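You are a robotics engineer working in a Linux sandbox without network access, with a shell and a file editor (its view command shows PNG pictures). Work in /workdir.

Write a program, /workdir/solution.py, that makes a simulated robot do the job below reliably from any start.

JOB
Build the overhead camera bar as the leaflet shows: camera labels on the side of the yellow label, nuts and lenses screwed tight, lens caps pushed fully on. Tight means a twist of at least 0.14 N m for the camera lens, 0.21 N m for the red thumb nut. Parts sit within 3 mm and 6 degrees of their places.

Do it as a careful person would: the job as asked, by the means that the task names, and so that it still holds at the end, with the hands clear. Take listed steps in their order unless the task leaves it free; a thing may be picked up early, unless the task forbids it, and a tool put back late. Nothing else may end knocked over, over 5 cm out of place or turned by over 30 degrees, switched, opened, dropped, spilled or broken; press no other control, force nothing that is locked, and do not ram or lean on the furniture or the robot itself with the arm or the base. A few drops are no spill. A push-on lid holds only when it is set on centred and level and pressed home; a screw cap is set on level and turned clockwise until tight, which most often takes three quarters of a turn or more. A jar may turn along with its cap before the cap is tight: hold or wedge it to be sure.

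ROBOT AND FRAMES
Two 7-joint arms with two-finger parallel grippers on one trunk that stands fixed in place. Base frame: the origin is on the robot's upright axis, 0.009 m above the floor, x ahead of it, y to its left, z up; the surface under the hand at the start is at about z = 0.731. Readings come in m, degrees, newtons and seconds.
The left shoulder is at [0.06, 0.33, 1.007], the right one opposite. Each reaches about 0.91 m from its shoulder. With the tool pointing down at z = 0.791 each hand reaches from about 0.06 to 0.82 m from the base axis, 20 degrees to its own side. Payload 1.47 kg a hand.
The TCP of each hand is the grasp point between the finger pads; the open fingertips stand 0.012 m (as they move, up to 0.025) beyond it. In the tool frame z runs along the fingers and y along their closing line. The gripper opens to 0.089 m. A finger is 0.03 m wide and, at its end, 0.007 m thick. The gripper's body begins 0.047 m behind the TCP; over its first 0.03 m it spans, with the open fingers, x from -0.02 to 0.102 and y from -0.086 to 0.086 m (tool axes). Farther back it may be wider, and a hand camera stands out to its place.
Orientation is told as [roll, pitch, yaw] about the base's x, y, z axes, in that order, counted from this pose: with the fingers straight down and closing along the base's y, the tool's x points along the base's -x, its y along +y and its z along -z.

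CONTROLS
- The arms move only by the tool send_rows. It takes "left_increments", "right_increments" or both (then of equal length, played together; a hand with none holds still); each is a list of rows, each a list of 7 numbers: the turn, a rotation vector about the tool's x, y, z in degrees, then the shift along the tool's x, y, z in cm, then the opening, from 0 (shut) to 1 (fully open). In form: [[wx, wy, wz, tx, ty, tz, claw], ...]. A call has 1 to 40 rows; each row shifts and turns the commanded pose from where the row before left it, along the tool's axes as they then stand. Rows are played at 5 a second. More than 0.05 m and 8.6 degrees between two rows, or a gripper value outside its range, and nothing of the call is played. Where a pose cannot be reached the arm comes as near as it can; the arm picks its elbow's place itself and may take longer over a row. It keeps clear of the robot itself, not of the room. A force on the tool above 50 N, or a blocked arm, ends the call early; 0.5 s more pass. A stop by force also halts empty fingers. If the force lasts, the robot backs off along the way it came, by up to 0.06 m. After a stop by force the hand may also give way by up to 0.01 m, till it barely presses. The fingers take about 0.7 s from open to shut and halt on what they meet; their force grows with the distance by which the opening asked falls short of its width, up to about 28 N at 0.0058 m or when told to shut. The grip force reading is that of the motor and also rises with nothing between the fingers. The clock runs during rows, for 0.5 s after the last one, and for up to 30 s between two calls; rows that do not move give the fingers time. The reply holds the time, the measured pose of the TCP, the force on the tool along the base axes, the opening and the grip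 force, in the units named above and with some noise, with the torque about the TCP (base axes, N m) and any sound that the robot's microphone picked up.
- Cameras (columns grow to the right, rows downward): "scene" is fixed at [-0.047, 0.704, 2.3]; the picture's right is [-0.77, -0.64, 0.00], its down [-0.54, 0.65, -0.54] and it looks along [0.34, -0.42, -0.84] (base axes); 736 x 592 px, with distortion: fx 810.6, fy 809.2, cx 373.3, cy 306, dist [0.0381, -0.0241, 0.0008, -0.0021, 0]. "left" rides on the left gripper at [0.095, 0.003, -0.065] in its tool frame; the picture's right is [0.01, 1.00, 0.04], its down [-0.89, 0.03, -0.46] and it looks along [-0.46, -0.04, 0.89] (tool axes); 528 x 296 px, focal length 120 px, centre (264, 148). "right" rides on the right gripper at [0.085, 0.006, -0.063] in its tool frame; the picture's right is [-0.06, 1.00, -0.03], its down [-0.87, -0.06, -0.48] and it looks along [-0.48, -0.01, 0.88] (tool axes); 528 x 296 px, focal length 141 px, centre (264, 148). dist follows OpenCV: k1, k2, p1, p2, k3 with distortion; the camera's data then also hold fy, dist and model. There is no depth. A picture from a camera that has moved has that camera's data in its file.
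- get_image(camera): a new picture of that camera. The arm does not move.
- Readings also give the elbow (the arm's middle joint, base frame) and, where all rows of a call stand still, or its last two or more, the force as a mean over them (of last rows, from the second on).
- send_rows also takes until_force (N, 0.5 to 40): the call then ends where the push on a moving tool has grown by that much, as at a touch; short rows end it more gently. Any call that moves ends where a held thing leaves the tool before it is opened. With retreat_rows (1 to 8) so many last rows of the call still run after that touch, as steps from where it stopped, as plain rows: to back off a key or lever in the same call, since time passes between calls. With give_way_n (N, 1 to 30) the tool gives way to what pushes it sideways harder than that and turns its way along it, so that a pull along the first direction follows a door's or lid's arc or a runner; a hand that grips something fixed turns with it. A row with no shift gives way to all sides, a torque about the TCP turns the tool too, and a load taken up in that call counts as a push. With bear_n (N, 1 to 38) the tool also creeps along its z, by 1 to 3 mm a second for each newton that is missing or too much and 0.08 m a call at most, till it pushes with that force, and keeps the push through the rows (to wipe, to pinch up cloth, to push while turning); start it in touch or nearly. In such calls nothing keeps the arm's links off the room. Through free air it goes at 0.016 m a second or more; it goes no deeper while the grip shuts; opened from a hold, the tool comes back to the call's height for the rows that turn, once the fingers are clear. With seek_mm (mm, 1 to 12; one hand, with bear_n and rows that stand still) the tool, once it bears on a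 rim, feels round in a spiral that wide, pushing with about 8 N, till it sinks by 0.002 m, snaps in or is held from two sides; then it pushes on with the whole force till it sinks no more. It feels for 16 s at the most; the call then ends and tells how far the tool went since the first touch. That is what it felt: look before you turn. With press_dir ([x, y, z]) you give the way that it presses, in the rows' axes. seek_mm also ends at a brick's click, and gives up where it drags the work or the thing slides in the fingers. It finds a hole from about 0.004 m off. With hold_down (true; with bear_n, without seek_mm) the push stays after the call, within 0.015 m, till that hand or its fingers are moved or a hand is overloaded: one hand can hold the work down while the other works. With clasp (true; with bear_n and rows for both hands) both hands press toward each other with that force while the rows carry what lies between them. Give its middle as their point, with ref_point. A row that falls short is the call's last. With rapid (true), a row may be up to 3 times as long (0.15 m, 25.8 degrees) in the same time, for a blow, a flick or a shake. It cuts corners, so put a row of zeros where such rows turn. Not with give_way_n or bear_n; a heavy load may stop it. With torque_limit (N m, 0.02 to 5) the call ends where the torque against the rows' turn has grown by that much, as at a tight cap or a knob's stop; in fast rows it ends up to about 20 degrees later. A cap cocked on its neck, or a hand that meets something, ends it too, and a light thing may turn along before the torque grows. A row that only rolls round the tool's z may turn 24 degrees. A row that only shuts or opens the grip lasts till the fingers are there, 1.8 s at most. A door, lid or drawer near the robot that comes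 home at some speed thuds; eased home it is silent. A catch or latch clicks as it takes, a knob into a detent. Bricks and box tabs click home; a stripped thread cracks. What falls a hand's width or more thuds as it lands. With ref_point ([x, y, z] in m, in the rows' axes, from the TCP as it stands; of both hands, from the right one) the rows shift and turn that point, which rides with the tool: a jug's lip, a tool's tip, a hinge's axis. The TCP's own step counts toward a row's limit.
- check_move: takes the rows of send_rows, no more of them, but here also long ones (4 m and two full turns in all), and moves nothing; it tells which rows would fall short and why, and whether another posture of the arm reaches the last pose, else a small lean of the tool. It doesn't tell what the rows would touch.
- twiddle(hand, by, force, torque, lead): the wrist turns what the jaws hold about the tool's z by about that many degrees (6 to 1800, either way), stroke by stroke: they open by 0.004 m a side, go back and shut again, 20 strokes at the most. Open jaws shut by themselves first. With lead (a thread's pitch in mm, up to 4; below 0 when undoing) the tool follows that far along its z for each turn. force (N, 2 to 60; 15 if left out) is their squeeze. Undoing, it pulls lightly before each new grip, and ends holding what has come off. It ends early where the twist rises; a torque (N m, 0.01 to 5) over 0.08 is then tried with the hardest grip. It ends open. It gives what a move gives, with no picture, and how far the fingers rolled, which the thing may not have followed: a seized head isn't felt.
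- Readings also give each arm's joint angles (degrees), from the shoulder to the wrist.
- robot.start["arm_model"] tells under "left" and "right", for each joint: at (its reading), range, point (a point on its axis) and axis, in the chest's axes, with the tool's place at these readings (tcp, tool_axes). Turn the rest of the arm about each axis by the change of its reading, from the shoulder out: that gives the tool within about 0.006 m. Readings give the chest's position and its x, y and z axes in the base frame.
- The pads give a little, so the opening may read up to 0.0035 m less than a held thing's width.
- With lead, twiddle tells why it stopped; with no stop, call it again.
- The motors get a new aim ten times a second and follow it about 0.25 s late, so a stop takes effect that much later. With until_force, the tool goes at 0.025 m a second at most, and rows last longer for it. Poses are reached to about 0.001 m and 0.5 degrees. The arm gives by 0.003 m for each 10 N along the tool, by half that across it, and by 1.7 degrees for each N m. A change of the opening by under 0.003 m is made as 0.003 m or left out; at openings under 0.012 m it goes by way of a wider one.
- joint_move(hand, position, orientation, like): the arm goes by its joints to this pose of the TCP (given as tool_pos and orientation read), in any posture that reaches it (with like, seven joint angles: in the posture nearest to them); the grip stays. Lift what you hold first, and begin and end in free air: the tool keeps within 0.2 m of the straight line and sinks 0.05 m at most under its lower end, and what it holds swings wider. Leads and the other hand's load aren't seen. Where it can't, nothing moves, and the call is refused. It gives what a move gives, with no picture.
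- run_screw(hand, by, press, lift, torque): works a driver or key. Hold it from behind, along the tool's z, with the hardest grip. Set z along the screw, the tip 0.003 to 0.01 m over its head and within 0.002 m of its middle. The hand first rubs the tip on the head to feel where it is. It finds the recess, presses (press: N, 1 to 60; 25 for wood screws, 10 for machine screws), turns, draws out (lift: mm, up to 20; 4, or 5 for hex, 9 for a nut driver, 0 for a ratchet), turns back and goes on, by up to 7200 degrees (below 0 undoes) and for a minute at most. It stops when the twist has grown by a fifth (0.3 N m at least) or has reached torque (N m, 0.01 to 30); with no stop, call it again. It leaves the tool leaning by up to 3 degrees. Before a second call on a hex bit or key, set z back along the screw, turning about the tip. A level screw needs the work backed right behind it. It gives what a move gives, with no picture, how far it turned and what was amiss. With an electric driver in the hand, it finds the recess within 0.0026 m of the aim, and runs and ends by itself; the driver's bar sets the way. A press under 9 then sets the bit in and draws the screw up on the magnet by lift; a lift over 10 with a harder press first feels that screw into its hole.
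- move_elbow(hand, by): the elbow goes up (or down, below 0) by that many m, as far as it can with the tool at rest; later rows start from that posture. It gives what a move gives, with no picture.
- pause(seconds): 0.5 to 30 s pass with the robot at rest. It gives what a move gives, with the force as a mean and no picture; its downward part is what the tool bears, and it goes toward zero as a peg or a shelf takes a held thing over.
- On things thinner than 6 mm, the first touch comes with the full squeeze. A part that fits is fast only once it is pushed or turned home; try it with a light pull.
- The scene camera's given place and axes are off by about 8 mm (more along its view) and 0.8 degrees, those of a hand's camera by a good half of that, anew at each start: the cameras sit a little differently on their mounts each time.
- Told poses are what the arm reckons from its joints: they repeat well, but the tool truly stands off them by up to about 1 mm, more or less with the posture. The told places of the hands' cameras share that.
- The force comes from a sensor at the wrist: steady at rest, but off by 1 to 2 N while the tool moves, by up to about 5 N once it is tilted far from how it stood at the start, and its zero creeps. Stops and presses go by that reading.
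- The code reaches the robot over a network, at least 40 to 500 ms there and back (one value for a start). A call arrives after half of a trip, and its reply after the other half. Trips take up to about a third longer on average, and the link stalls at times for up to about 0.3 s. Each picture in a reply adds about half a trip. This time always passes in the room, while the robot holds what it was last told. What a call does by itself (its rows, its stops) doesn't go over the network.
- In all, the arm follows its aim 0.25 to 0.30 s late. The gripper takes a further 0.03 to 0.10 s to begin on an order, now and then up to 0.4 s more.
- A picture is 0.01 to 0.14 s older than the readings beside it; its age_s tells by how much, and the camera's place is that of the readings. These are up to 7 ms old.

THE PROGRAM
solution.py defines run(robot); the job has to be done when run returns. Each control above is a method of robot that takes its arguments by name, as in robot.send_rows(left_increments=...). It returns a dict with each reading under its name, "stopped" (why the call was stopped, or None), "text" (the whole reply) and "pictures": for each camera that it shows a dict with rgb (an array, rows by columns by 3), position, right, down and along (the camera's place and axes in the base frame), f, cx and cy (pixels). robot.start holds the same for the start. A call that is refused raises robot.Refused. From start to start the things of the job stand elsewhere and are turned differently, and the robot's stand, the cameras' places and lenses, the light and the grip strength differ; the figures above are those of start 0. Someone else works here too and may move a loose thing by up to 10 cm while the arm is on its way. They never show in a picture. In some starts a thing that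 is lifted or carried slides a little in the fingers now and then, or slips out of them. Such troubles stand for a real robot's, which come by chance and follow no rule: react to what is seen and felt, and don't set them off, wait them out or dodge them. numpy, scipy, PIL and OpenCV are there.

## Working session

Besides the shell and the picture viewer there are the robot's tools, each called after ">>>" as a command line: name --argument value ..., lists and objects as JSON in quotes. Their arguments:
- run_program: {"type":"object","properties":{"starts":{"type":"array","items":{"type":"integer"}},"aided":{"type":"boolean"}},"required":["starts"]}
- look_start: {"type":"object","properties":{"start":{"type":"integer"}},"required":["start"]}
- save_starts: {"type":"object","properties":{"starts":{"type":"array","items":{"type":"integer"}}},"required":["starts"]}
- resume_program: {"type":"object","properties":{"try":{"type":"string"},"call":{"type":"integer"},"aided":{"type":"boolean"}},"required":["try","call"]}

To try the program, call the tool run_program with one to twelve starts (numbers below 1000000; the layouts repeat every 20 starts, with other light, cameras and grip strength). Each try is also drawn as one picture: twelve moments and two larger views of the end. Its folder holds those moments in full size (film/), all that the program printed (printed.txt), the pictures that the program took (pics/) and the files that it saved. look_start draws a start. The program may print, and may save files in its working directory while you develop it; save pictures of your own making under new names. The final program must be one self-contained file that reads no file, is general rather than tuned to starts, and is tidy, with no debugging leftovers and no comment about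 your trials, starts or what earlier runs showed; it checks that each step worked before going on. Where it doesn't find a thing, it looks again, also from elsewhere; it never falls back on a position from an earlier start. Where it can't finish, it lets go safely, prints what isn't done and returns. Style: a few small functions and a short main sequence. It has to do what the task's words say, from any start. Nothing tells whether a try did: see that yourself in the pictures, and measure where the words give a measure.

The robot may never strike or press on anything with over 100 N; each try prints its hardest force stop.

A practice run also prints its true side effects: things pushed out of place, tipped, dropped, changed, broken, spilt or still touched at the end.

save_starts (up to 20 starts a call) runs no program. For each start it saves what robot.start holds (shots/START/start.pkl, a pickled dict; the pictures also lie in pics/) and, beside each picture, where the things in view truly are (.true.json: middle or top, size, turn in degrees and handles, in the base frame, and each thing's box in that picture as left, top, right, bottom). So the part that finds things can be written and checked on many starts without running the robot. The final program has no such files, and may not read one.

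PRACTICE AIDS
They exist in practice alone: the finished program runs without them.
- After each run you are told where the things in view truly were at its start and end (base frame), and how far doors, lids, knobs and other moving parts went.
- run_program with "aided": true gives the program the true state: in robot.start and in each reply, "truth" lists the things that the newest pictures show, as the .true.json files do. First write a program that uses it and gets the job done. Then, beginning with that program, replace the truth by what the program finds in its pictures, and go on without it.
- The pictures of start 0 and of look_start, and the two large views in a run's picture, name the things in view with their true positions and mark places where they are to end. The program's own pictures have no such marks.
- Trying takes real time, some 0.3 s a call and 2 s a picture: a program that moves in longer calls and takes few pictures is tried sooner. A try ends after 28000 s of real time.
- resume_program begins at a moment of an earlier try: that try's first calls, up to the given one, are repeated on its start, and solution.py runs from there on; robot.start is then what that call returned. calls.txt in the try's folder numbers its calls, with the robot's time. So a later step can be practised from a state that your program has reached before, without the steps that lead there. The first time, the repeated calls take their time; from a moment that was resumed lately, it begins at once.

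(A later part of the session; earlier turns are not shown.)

View /workdir/tmp/m.png

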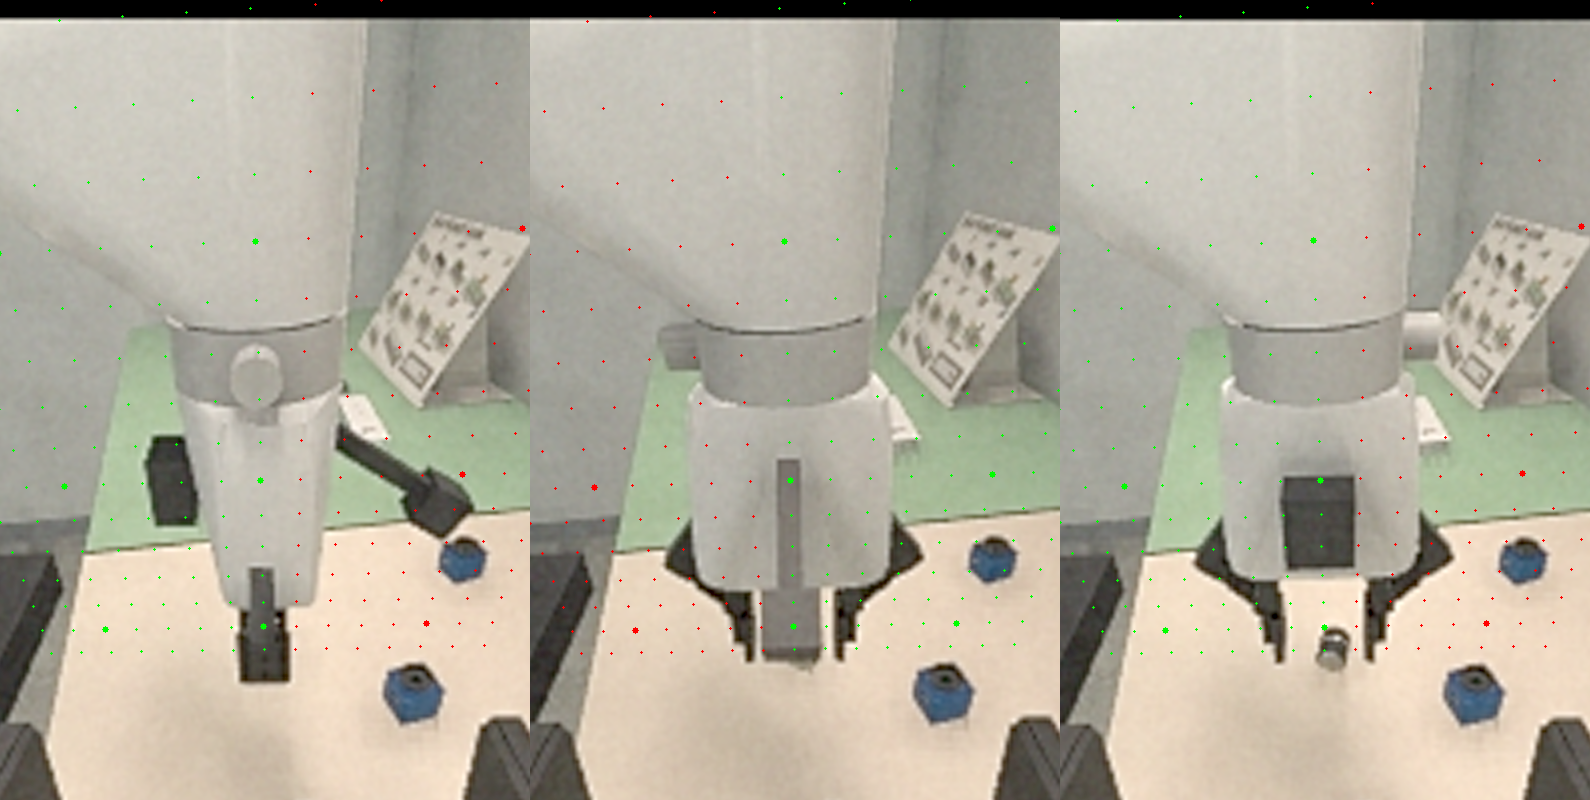

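```bash
cd /workdir && ls && ls src dev && cat build.sh && cat src/a_core.py src/b_arm.py
```

```text
__pycache__
build.sh
dev
pics
runs
shots
solution.py
src
start0
tmp
dev:
base.py
e1.py
e10.py
e11.py
e12.py
e13.py
e14.py
e2.py
e3.py
e4.py
e5.py
e6.py
e7.py
e8.py
e9.py
mech.py
mock.py
mont.py
off.py
t1.py
t2.py
t3.py
t4.py
t5.py
t6.py
t7.py
t8.py
t9.py

src:
a_core.py
b_arm.py
c_shapes.py
d_view.py
e_find.py
#!/bin/bash
# build.sh [extra files...]: concatenates src into solution.py
cd /workdir
if [ $# -gt 0 ]; then cat src/[a-y]_*.py "$@" > solution.py; else cat src/*.py > solution.py; fi
python3 -m py_compile solution.py && wc -l solution.py
"""Builds the overhead camera bar: cameras, spacers, plate, nuts, lenses, ring lights, caps.

Lengths are in metres and angles in degrees; a pose is a 4 x 4 matrix in the base frame.
"""
import itertools
from dataclasses import dataclass
from functools import cache, cached_property

import cv2
import numpy as np
from scipy import ndimage
from scipy.spatial.transform import Rotation

MM = 0.001
X, Y, Z = np.eye(3)
LEVEL = X + Y
norm = np.linalg.norm


class Trouble(Exception):
    """A step did not go as planned."""


# ---------------------------------------------------------------- poses

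def shift(x=0.0, y=0.0, z=0.0):
    pose = np.eye(4)
    pose[:3, 3] = x, y, z
    return pose


def turn(x=0.0, y=0.0, z=0.0):
    pose = np.eye(4)
    pose[:3, :3] = cv2.Rodrigues(np.radians([x, y, z]))[0]
    return pose


def inv(pose):
    return np.linalg.inv(pose)


def apply(pose, points):
    return np.asarray(points) @ pose[:3, :3].T + pose[:3, 3]


def unit(v):
    return v / np.maximum(norm(v, axis=-1, keepdims=True), 1e-12)


def wrap(angle, period=360):
    return (angle + period / 2) % period - period / 2


def heading(v):
    return np.degrees(np.arctan2(v[1], v[0]))


def angle_about(axis, a, b):
    return np.degrees(np.arctan2(axis @ np.cross(a, b), a @ b))


def turn_between(a, b):
    """The rotation vector, in a's axes, that turns pose a into pose b."""
    return Rotation.from_matrix(a[:3, :3].T @ b[:3, :3]).as_rotvec(degrees=True)


def at_height(pose, z):
    return shift(z=z - pose[2, 3]) @ pose


def tool_pose(point, yaw, lean=0.0):
    """Fingers down and the hand camera towards yaw; a lean tips the fingers that way."""
    return shift(*point) @ turn(z=yaw) @ turn(x=180) @ turn(y=lean)


def way(start, goal, step, spin=0.0, eased=False):
    """Poses on the straight line to the goal, turning by spin about the upright on the way."""
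    rest = turn_between(turn(z=spin) @ start, goal)
    line = goal[:3, 3] - start[:3, 3]
    count = int(max(norm(line) / step, (abs(spin) + norm(rest)) / 8.4)) + 1
    strides = [0.5] + [1] * (count - 1) + [0.4, 0.1] if eased else [1] * count
    return [shift(*start[:3, 3] + line * t) @ turn(z=spin * t) @ shift(*-start[:3, 3]) @ start @ turn(*rest * t)
            for t in np.cumsum(strides) / count]


def camera_pose(picture):
    pose = shift(*picture["position"])
    pose[:3, :3] = Rotation.from_matrix(np.c_[picture["right"], picture["down"], picture["along"]]).as_matrix()
    return pose


# ---------------------------------------------------------------- arms

FULL_OPENING = 0.089
WRIST_DROP, WRIST_OFFSET = 0.247, 0.076
UPPER_ARM, FOREARM = 0.2977, 0.3512
UPPER_ARM_BEND, FOREARM_BEND = 10.16, 12.75


def finger_length(opening):
    """How far the fingertips stand beyond the TCP; they swing out on links as they close."""
    return np.sqrt(0.055 ** 2 - (opening / 2 - 0.009) ** 2) - 0.0297


class Arm:
    def __init__(self, robot, name):
        self.robot, self.name = robot, name
        self.side = 1 if name == "left" else -1
        self.reply = robot.start
        self.shoulder = np.add(robot.start["chest position"], robot.start["arm_model"][name]["point"][0])
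        self.aim = self.pose
        self.claw = 1.0
        self.mount = inv(self.pose) @ camera_pose(robot.get_image(camera=name)["pictures"][name])
        self.mount_error, self.calibrated, self.white = np.eye(4), False, np.full(3, 180.0)

    def read(self, what):
        return np.array(self.reply[f"{self.name}_{what}"])

    @property
    def pose(self):
        roll, pitch, yaw = self.read("orientation")
        return shift(*self.read("tool_pos")) @ turn(z=yaw) @ turn(y=pitch) @ turn(x=roll) @ turn(y=180)

    def joints(self, pose, spare=0.008, roll_limit=150):
        """The joint angles that reach a pose with the elbow up, or None."""
        along = pose[:3, 2]
        flange = pose[:3, 3] - WRIST_DROP * along - self.shoulder
        forearm = unit(flange * [1, 1, 0]) - 0.3 * Z
        for _ in range(5):
            offset = unit(forearm - (forearm @ along) * along)
            wrist = flange - WRIST_OFFSET * offset
            reach, out = norm(wrist), unit(wrist * [1, 1, 0])
            rise = np.arcsin(wrist[2] / reach)
            at_shoulder, at_wrist = (np.arccos(np.clip((a * a + reach ** 2 - b * b) / (2 * a * reach), -1, 1))
                                     for a, b in ((UPPER_ARM, FOREARM), (FOREARM, UPPER_ARM)))
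            slope = rise - at_wrist - np.radians(FOREARM_BEND)
            forearm = np.cos(slope) * out + np.sin(slope) * Z
        hinge = unit(np.cross(forearm, along))
        second = 90 - np.degrees(rise + at_shoulder) - UPPER_ARM_BEND
        angles = [-self.side * heading(out), second, 0.0, 90 - np.degrees(slope) - second,
                  -self.side * angle_about(forearm, np.cross(Z, out), hinge), angle_about(hinge, forearm, along),
                  self.side * angle_about(-along, offset, pose[:3, 0])]
        fits = (0.2 < reach < UPPER_ARM + FOREARM - spare and wrist[0] > 0.05
                and abs(angles[4]) < 130 and 15 < angles[5] < 150 and abs(angles[6]) < roll_limit)
        return angles if fits else None

    def call(self, control, **arguments):
        """Works a control of the robot; returns why it stopped early, if it did."""
        try:
            self.reply = getattr(self.robot, control)(**arguments)
        except self.robot.Refused as refusal:
            raise Trouble(f"{control} was refused: {refusal}") from refusal
        self.aim = self.pose
        return self.reply["stopped"]

    def play(self, poses, **options):
        """Sends the tool through the poses, one row each."""
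        for first in range(0, len(poses), 40):
            chain = [self.aim] + poses[first:first + 40]
            rows = [[*turn_between(a, b).tolist(), *(100 * (inv(a) @ b)[:3, 3]).tolist(), self.claw]
                    for a, b in zip(chain, chain[1:])]
            if stopped := self.call("send_rows", **{self.name + "_increments": rows}, **options):
                return stopped
            if norm(chain[-1][:3, 3] - self.aim[:3, 3]) > 0.012 and first + 40 >= len(poses):
                return "the arm fell short"
            self.aim = chain[-1]
        return None

    def move(self, goal, step=0.03, spin=0.0):
        """A move through free air."""
        if stopped := self.play(way(self.aim, goal, step, spin, eased=True)):
            raise Trouble(stopped)

    def feel(self, goal, step, force):
        """Moves towards the goal until something pushes back; returns whether it did."""
        return bool(self.play(way(self.aim, goal, step), until_force=force))

    def swing(self, goal):
        """A move by the joints, which also sets the elbow upright again."""
        angles = Rotation.from_matrix((goal @ turn(y=180))[:3, :3]).as_euler("xyz", degrees=True)
        if not (posture := self.joints(goal, spare=0.0, roll_limit=180)):
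            raise Trouble("a pose is out of reach")
        if stopped := self.call("joint_move", hand=self.name, position=goal[:3, 3].tolist(),
                                orientation=angles.tolist(), like=np.array(posture).tolist()):
            raise Trouble(stopped)
        self.aim = goal

    def set_opening(self, opening):
        self.claw = float(np.clip(opening / FULL_OPENING, 0, 1))
        self.play([self.aim])

    def look(self):
        return View(self, self.robot.get_image(camera=self.name)["pictures"][self.name], self.read("opening"))
```

```bash
cd /workdir && cat src/c_shapes.py src/d_view.py
```

```text
# ---------------------------------------------------------------- shapes

@dataclass
class Solid:
    """An upright box with round corners, or a cylinder; one without a colour is a hole."""
    centre: np.ndarray
    half: np.ndarray
    corner: float
    colour: tuple

    @cached_property
    def outline(self):
        """Points round its foot, and the direction of the outline at each."""
        angles = (np.arange(65) + 0.5) * np.pi / 32
        rim = np.c_[np.cos(angles), np.sin(angles)]
        rim = np.sign(rim) * (self.half[:2] - self.corner) + rim * self.corner
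        along = np.r_[0, np.cumsum(norm(np.diff(rim, axis=0), axis=1))]
        stops = np.linspace(0, along[-1], 4 * int(3 + along[-1] / 0.01), endpoint=False)
        points, ahead = (np.stack([np.interp(at, along, rim[:, 0]), np.interp(at, along, rim[:, 1]), 0 * at], 1)
                         for at in (stops, stops + 1e-4))
        return points + self.centre - self.half * Z, unit(ahead - points)

    def faces(self):
        """Points on its faces, and at each the outward normal times the area that it stands for."""
        foot, direction = (values[::2] for values in self.outline)
        height = 2 * self.half * Z
        side = np.cross(direction, height / 3) * norm(foot[1] - foot[0])
        grid = np.mgrid[-4:5, -4:5, 0:1].reshape(3, -1).T * self.half / 4.5 + self.centre
        grid = grid[self.distance(grid) < 0]
        top = 0 * grid + Z * self.half[0] * self.half[1] / 4.5 ** 2
        return (np.vstack([grid + height / 2, grid - height / 2] + [foot + height * k / 6 for k in (1, 3, 5)]),
                np.vstack([top, -top] + [side] * 3))

    def edges(self, eye):
        """Points on the edges that may show from the eye, and the edges' directions."""
        foot, direction = self.outline
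        height = 2 * self.half * Z
        if height[2] < 2 * MM:
            return foot + height, direction
        points, directions = [foot, foot + height], [direction, direction]
        if self.colour and self.distance(eye * LEVEL + self.centre * Z) > MM:
            bearing = wrap(heading((foot - eye).T) - heading(self.centre - eye))
            rungs = np.linspace(0, 1, int(2 + height[2] / 0.0025))[1:-1, None]
            points += [foot[bearing.argmin()] + rungs * height, foot[bearing.argmax()] + rungs * height]
            directions += [Z + 0 * rungs] * 2
        return np.vstack(points), np.vstack(directions)

    def distance(self, points):
        beyond = np.abs(points - self.centre) - self.half
        inset = beyond[..., :2] + self.corner
        across = norm(np.maximum(inset, 0), axis=-1) + np.minimum(inset.max(-1), 0) - self.corner
        return np.maximum(across, beyond[..., 2])

    def hides(self, points, eye):
        """Whether it stands between each point and the eye."""
        start, ray, half = points - self.centre, eye - points + 1e-9, self.half - 0.3 * MM
        is_round = self.corner >= self.half[0]
        half[:2] -= 0 if is_round else 0.3 * self.corner
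        ends = np.sort([(-half - start) / ray, (half - start) / ray], axis=0)
        enter, leave = np.maximum(ends[0].max(-1), 0), np.minimum(ends[1].min(-1), 1)
        if is_round:
            length = (ray[..., :2] ** 2).sum(-1)
            nearest = -(start[..., :2] * ray[..., :2]).sum(-1) / length
            chord = np.sqrt(np.maximum(nearest ** 2 + (half[0] ** 2 - (start[..., :2] ** 2).sum(-1)) / length, 0))
            enter, leave = np.maximum(enter, nearest - chord), np.minimum(leave, nearest + chord)
        return enter < leave


def box(colour, length, width, low, high, corner=0.0, x=0.0, y=0.0):
    """A solid from measures in millimetres."""
    return Solid(np.array([x, y, (low + high) / 2]) * MM, np.array([length, width, high - low]) * MM / 2,
                 corner * MM, colour)


def disc(colour, diameter, low, high, x=0.0, y=0.0):
    return box(colour, diameter, diameter, low, high, diameter / 2, x, y)


class Shape:
    def __init__(self, *solids):
        self.solids = solids
        self.bodies = [solid for solid in solids if solid.colour and solid.half[:2].min() > 2 * MM]
        low = np.min([solid.centre - solid.half for solid in self.bodies], axis=0)
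        high = np.max([solid.centre + solid.half for solid in self.bodies], axis=0)
        self.bounds = Solid((low + high) / 2, (high - low) / 2, 0.0, HOLE)

    @cached_property
    def skin(self):
        """The points of the faces that lie open, their weighted normals and their colours."""
        faces = [(*solid.faces(), solid.colour) for solid in self.solids if solid.colour]
        points, normals, colours = map(np.vstack, zip(*(np.broadcast_arrays(*face) for face in faces)))
        bare = np.all([solid.distance(points + unit(normals) * (1e-4 if solid.colour else -1e-4)) > 0
                       for solid in self.solids], axis=0)
        return points[bare], normals[bare], colours[bare]


# Colours are shares of the table's own; sizes are nominal, and their common scale is measured.
HOLE, PALE, DARK, BLUE = None, (1.05, 1.07, 1.17), (0.3, 0.3, 0.34), (0.26, 0.5, 1.05)
YELLOW, RED, ORANGE = (1.1, 0.86, 0.28), (0.85, 0.2, 0.2), (1.05, 0.55, 0.28)
POCKETS, STUDS = (-125, 0, 125), (-62.5, 62.5)
SHAPES = {
    "bar": Shape(box(PALE, 350, 56, 0, 20, 3), box(YELLOW, 110, 2, 4, 18, y=-27.3),
                 *(box(HOLE, 42.5, 42.5, 14, 20, x=x) for x in POCKETS), *(disc(PALE, 6, 20, 71.5, x) for x in STUDS)),
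    "plate": Shape(box(DARK, 310, 46, 0, 5, 5), *(disc(HOLE, 34, 0, 5, x) for x in POCKETS),
                   *(disc(HOLE, 7, 0, 5, x) for x in STUDS)),
    "camera": Shape(box(BLUE, 40, 40, 0, 36, 2.5), box(PALE, 33, 2, 12, 31, y=-19.3), box(DARK, 13, 2, 17, 23, y=19.3),
                    disc(DARK, 32, 36, 44), disc(HOLE, 27.5, 38, 44)),
    "cap": Shape(disc(ORANGE, 38, 0, 12), disc(HOLE, 33.2, 0, 9)),
    "nut": Shape(disc(RED, 27, 5, 17), disc(RED, 16, 0, 5), disc(HOLE, 7, 0, 17)),
    "lens": Shape(disc(PALE, 25.4, 0, 4), disc(DARK, 32, 4, 38), disc(PALE, 32.4, 20, 22.5), disc(DARK, 30.5, 38, 40)),
    "ring light": Shape(disc(PALE, 54, 0, 14), disc(HOLE, 33.2, 0, 14),
                        *(disc(DARK, 3.6, 13, 14.2, *22 * turn(z=30 * k)[:2, 0]) for k in range(12))),
    "spacer": Shape(disc(PALE, 17.6, 0, 30), disc(HOLE, 7, 0, 30)),
    "leaflet": Shape(box(PALE, 360, 410, -1, 0, x=180)),
    "leaflet stand": Shape(box(PALE, 400, 420, -200, 5, x=195)),
    "plate rest": Shape(*(box(PALE, 30, 70, -11, 0, x=x) for x in (-65, 65))),
}


@cache
def hand_shape(gap):
    """The gripper in its tool frame, with each finger so many millimetres from the middle."""
    tip = finger_length(2 * gap * MM) / MM
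    fingers = [solid for side in (1, -1) for solid in (
        box(DARK, 31, 8, tip - 25, tip, y=side * (gap + 4)), box(DARK, 32, 14, tip - 50, tip - 25, y=side * (gap + 7)),
        box(DARK, 36, 24, -50, tip - 45, y=side * (gap + 18)))]
    return Shape(*fingers, box(DARK, 40, 2 * gap + 86, -80, -47), box(PALE, 76, 110, -160, -62))


@dataclass(eq=False)
class Thing:
    kind: str
    pose: np.ndarray
    scale: float = 1.0

    @cached_property
    def shape(self):
        return SHAPES[self.kind]

    @property
    def frame(self):
        """From the measures of its shape to the base frame."""
        return self.pose @ np.diag([self.scale] * 3 + [1])

    @property
    def centre(self):
        return apply(self.frame, self.shape.bounds.centre)

    def extent(self, direction):
        """How far it reaches from its centre along one of its axes, given in the base frame."""
        return self.scale * self.shape.bounds.half[np.abs(direction @ self.pose[:3, :3]).argmax()]

    def moved(self, pose):
        copy = Thing(self.kind, pose, self.scale)
        copy.shape = self.shape
        return copy

    def turned(self, rotation, floor):
        """A copy, turned about its own centre and axes, that rests on the floor."""
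        copy = self.moved(self.pose @ rotation)
        return self.moved(shift(*self.centre * LEVEL + (floor + copy.extent(Z)) * Z - copy.centre) @ copy.pose)

    def distance(self, points):
        """How near the nearest point comes to it, up to 0.1 m."""
        local = apply(inv(self.frame), np.atleast_2d(points))
        local = local[self.shape.bounds.distance(local) < 0.1]
        return min(solid.distance(local).min() for solid in self.shape.bodies) * self.scale if len(local) else 0.1

    def hides(self, points, eye):
        back = inv(self.frame)
        points, eye = apply(back, points), apply(back, eye)
        hidden = self.shape.bounds.hides(points, eye)
        if hidden.any():
            hidden[hidden] = np.any([solid.hides(points[hidden], eye) for solid in self.shape.bodies], axis=0)
        return hidden

    def edges(self, eye):
        """Points and directions, in its own measures, of the edges that may show from the eye."""
        eye = apply(inv(self.frame), eye)
        return map(np.vstack, zip(*(solid.edges(eye) for solid in self.shape.solids)))


# ---------------------------------------------------------------- measuring in pictures

TABLE_GUESS = 0.74
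CORNERS = np.array(list(itertools.product((-1, 1), repeat=3)))


def sample(image, pixels):
    flat = np.float32(pixels).reshape(len(pixels), -1, 2)
    values = cv2.remap(image, flat, None, cv2.INTER_LINEAR, borderMode=cv2.BORDER_REPLICATE)
    return values.reshape(pixels.shape[:-1] + image.shape[2:])


def likeness(seen, colour):
    """How alike two colours are, from 0 to 1; a shadow counts for less than a change of hue."""
    gap = np.log((seen + 0.1) / np.add(colour, 0.1))
    return np.exp(-(gap.mean(-1) / 0.7) ** 2 - gap.var(-1) / 0.25 ** 2)


class View:
    """A picture from a hand camera."""

    def __init__(self, arm, picture, opening):
        self.arm, self.told = arm, camera_pose(picture)
        self.tool = self.told @ inv(arm.mount)
        self.focal, self.middle = picture["f"], np.array([picture["cx"], picture["cy"]]) - 0.5
        self.rgb = cv2.GaussianBlur(np.float32(picture["rgb"]), (0, 0), 0.7)
        hand = np.zeros(self.rgb.shape[:2], np.uint8)
        for solid in hand_shape(round(opening / 2 / MM)).solids:
            pixels = self.project(apply(self.tool, solid.centre + CORNERS * solid.half))
            cv2.fillConvexPoly(hand, cv2.convexHull(np.int32(pixels.round())), 1)
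        self.clear = ndimage.binary_erosion(hand == 0, iterations=2 if arm.calibrated else 8)
        tabletop = np.mgrid[0.38:0.77:0.01, -0.4:0.4:0.01, 0:1].reshape(3, -1).T + TABLE_GUESS * Z
        tabletop = tabletop[self.shows(tabletop) & (norm(tabletop - self.eye, axis=1) < 0.4)]
        if len(tabletop) > 300:
            arm.white = np.percentile(sample(self.rgb, self.project(tabletop)), 65, axis=0)
        self.white = np.float32(arm.white)

    @property
    def pose(self):
        return self.told @ self.arm.mount_error

    @property
    def eye(self):
        return self.pose[:3, 3]

    def project(self, points):
        local = apply(inv(self.pose), points)
        return local[..., :2] / np.maximum(local[..., 2:], 5 * MM) * self.focal + self.middle

    def colours(self, points):
        return sample(self.rgb, self.project(points)) / self.white

    def shows(self, points, things=()):
        """Whether each point is in the picture, and behind neither the gripper nor the things."""
        pixels = np.clip(self.project(points).round(), 0, np.array(self.clear.shape[::-1]) - 1).astype(int)
        shown = self.clear[pixels[..., 1], pixels[..., 0]]
        for thing in things:
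            shown[shown] = ~thing.hides(points[shown], self.eye)
        return shown

    def blockers(self, thing, others):
        """The thing itself and those of the others that may stand before it."""
        sight = np.linspace(thing.centre, self.eye, 20)
        return {thing} | {other for other in others if norm(sight - other.centre, axis=1).min()
                          < norm(thing.shape.bounds.half) + norm(other.shape.bounds.half)}

    def compare(self, thing, others):
        """The area in pixels over which a thing has its proper colours, and the area that it should show."""
        points, normals, colours = thing.shape.skin
        points, normals = apply(thing.frame, points), normals @ thing.pose[:3, :3].T
        areas = (normals * (self.eye - points)).sum(1) * self.focal ** 2 / norm(self.eye - points, axis=1) ** 3
        shown = areas > 0
        shown[shown] = self.shows(points[shown], self.blockers(thing, others))
        lit = colours * (0.55 + 0.45 * np.maximum(unit(normals)[:, 2:], 0))
        return areas * shown @ likeness(self.colours(points), lit), areas @ shown

    def contrast(self, pixels, normals):
        """The change of colour across each pixel, as a share of the brightness there."""
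        ahead, behind = sample(self.rgb, pixels + 0.7 * normals), sample(self.rgb, pixels - 0.7 * normals)
        return norm(ahead - behind, axis=-1), norm(ahead + behind, axis=-1) / 2 + 40

    def edges(self, thing, others=()):
        """The points of a thing's edges that should show, their pixels and their normals in the picture."""
        points, directions = thing.edges(self.eye)
        shown = self.shows(apply(thing.frame, points), self.blockers(thing, others))
        points, directions = points[shown], directions[shown]
        pixels = self.project(apply(thing.frame, points))
        along = unit(self.project(apply(thing.frame, points + 1e-4 * directions)) - pixels)
        return points, pixels, along[:, ::-1] * [1, -1]

    def match(self, thing, others=(), slack=0):
        """Finds a thing's edges, which may lie some pixels (slack) from where they are expected."""
        points, pixels, normals = self.edges(thing, others)
        if len(points) < 20:
            return None
        if slack:
            shifts = np.mgrid[-slack:slack + 1, -slack:slack + 1].reshape(2, -1).T
            change, level = self.contrast(pixels[:, None] + shifts, normals[:, None])
            pixels = pixels + shifts[np.tanh(change / level / 0.2).mean(0).argmax()]
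        steps = np.arange(-2.5, 2.6, 0.25)
        change, level = self.contrast(pixels[:, None] + steps[:, None] * normals[:, None], normals[:, None])
        change /= level.mean(1, keepdims=True)
        peaks = (change == ndimage.maximum_filter1d(change, 3)) & (np.abs(steps) < 2.5)
        best = (change * peaks * np.exp(-steps ** 2 / 6)).argmax(1)
        strength = (change * peaks)[np.arange(len(best)), best]
        crest = np.maximum(change - 0.7 * strength[:, None], 1e-9) * (np.abs(steps - steps[best, None]) < 1.3)
        offsets = crest @ steps / crest.sum(1)
        return Match(self, thing, points, pixels + offsets[:, None] * normals, normals, np.tanh(strength / 0.1) ** 2)


@dataclass
class Match:
    """Where a view shows points of a thing's edges."""
    view: View
    thing: Thing
    points: np.ndarray
    pixels: np.ndarray
    normals: np.ndarray
    weights: np.ndarray

    def misses(self):
        return ((self.pixels - self.view.project(apply(self.thing.frame, self.points))) * self.normals).sum(1)

    def quality(self):
        return np.mean(self.weights * np.exp(-self.misses() ** 2))

    def slopes(self):
        """How the edges shift in the picture as the thing moves, as it grows, and as the camera moves."""
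        world = apply(self.thing.frame, self.points)
        local = apply(inv(self.view.pose), world)
        pull = np.c_[self.normals, -(self.normals * local[:, :2]).sum(1) / local[:, 2]] * self.view.focal / local[:, 2:]
        push, lever = pull @ self.view.pose[:3, :3].T, world - self.thing.pose[:3, 3]
        return (np.c_[push, np.radians(np.cross(lever, push))], (push * lever).sum(1),
                -np.c_[pull, np.radians(np.cross(local, pull))])


def robust_step(slopes, matches, doubts, tolerance):
    """The change of the unknowns, each within about its doubt, that best removes the misses."""
    misses = np.concatenate([match.misses() for match in matches])
    weights = np.concatenate([match.weights for match in matches]) / (1 + (misses / tolerance) ** 2) ** 2
    scaled = np.vstack(slopes) * doubts
    return doubts * np.linalg.solve(scaled.T * weights @ scaled + np.eye(len(doubts)), scaled.T * weights @ misses)


def nudged(pose, step):
    return shift(*pose[:3, 3] + step[:3]) @ turn(*step[3:]) @ shift(*-pose[:3, 3]) @ pose


FLAT = np.array([0.01, 0.01, 0, 0, 0, 5.0])


def fit(thing, views, others=(), doubts=FLAT, slack=4):
    """Moves a thing to where the views show it; returns how well its edges then fit, from 0 to 1."""
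    for search in (slack, 0, 0):
        matches = [match for view in views if (match := view.match(thing, others, search))]
        if not matches:
            return 0.0
        for tolerance in (2 + search, 1.5, 0.8, 0.8):
            step = robust_step([match.slopes()[0] for match in matches], matches, doubts, tolerance)
            thing.pose = nudged(thing.pose, step)
    return np.average([match.quality() for match in matches], weights=[len(match.points) for match in matches])


def adjust(things, views, arms):
    """Fits the things, their common height and size, and the cameras' seats to all views at once."""
    doubts = np.r_[0.01, 0.05, ([0.005] * 3 + [0.5] * 3) * 2, np.tile(FLAT, len(things))]
    for search in (7, 3, 0, 0, 0):
        matches = [match for view in views for thing in things if (match := view.match(thing, things, search))
                   and norm(thing.pose[:2, 3] - view.pose[:2, 3]) < 0.25]
        for tolerance in (2 + search, 1.5 + search / 2, 1.5, 0.8):
            slopes = []
            for match in matches:
                moved, grown, reseated = match.slopes()
                block = np.zeros((len(grown), len(doubts)))
                block[:, 0], block[:, 1] = moved[:, 2], grown
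                block[:, 2 + 6 * arms.index(match.view.arm):][:, :6] = reseated
                block[:, 14 + 6 * things.index(match.thing):][:, :6] = moved
                slopes.append(block)
            step = robust_step(slopes, matches, doubts, tolerance)
            for arm, part in zip(arms, step[2:14].reshape(2, 6)):
                arm.mount_error = arm.mount_error @ shift(*part[:3]) @ turn(*part[3:])
            for thing, part in zip(things, step[14:].reshape(-1, 6)):
                thing.pose = shift(z=step[0]) @ nudged(thing.pose, part)
                thing.scale *= 1 + step[1]
        for arm in arms:
            arm.calibrated = True
```

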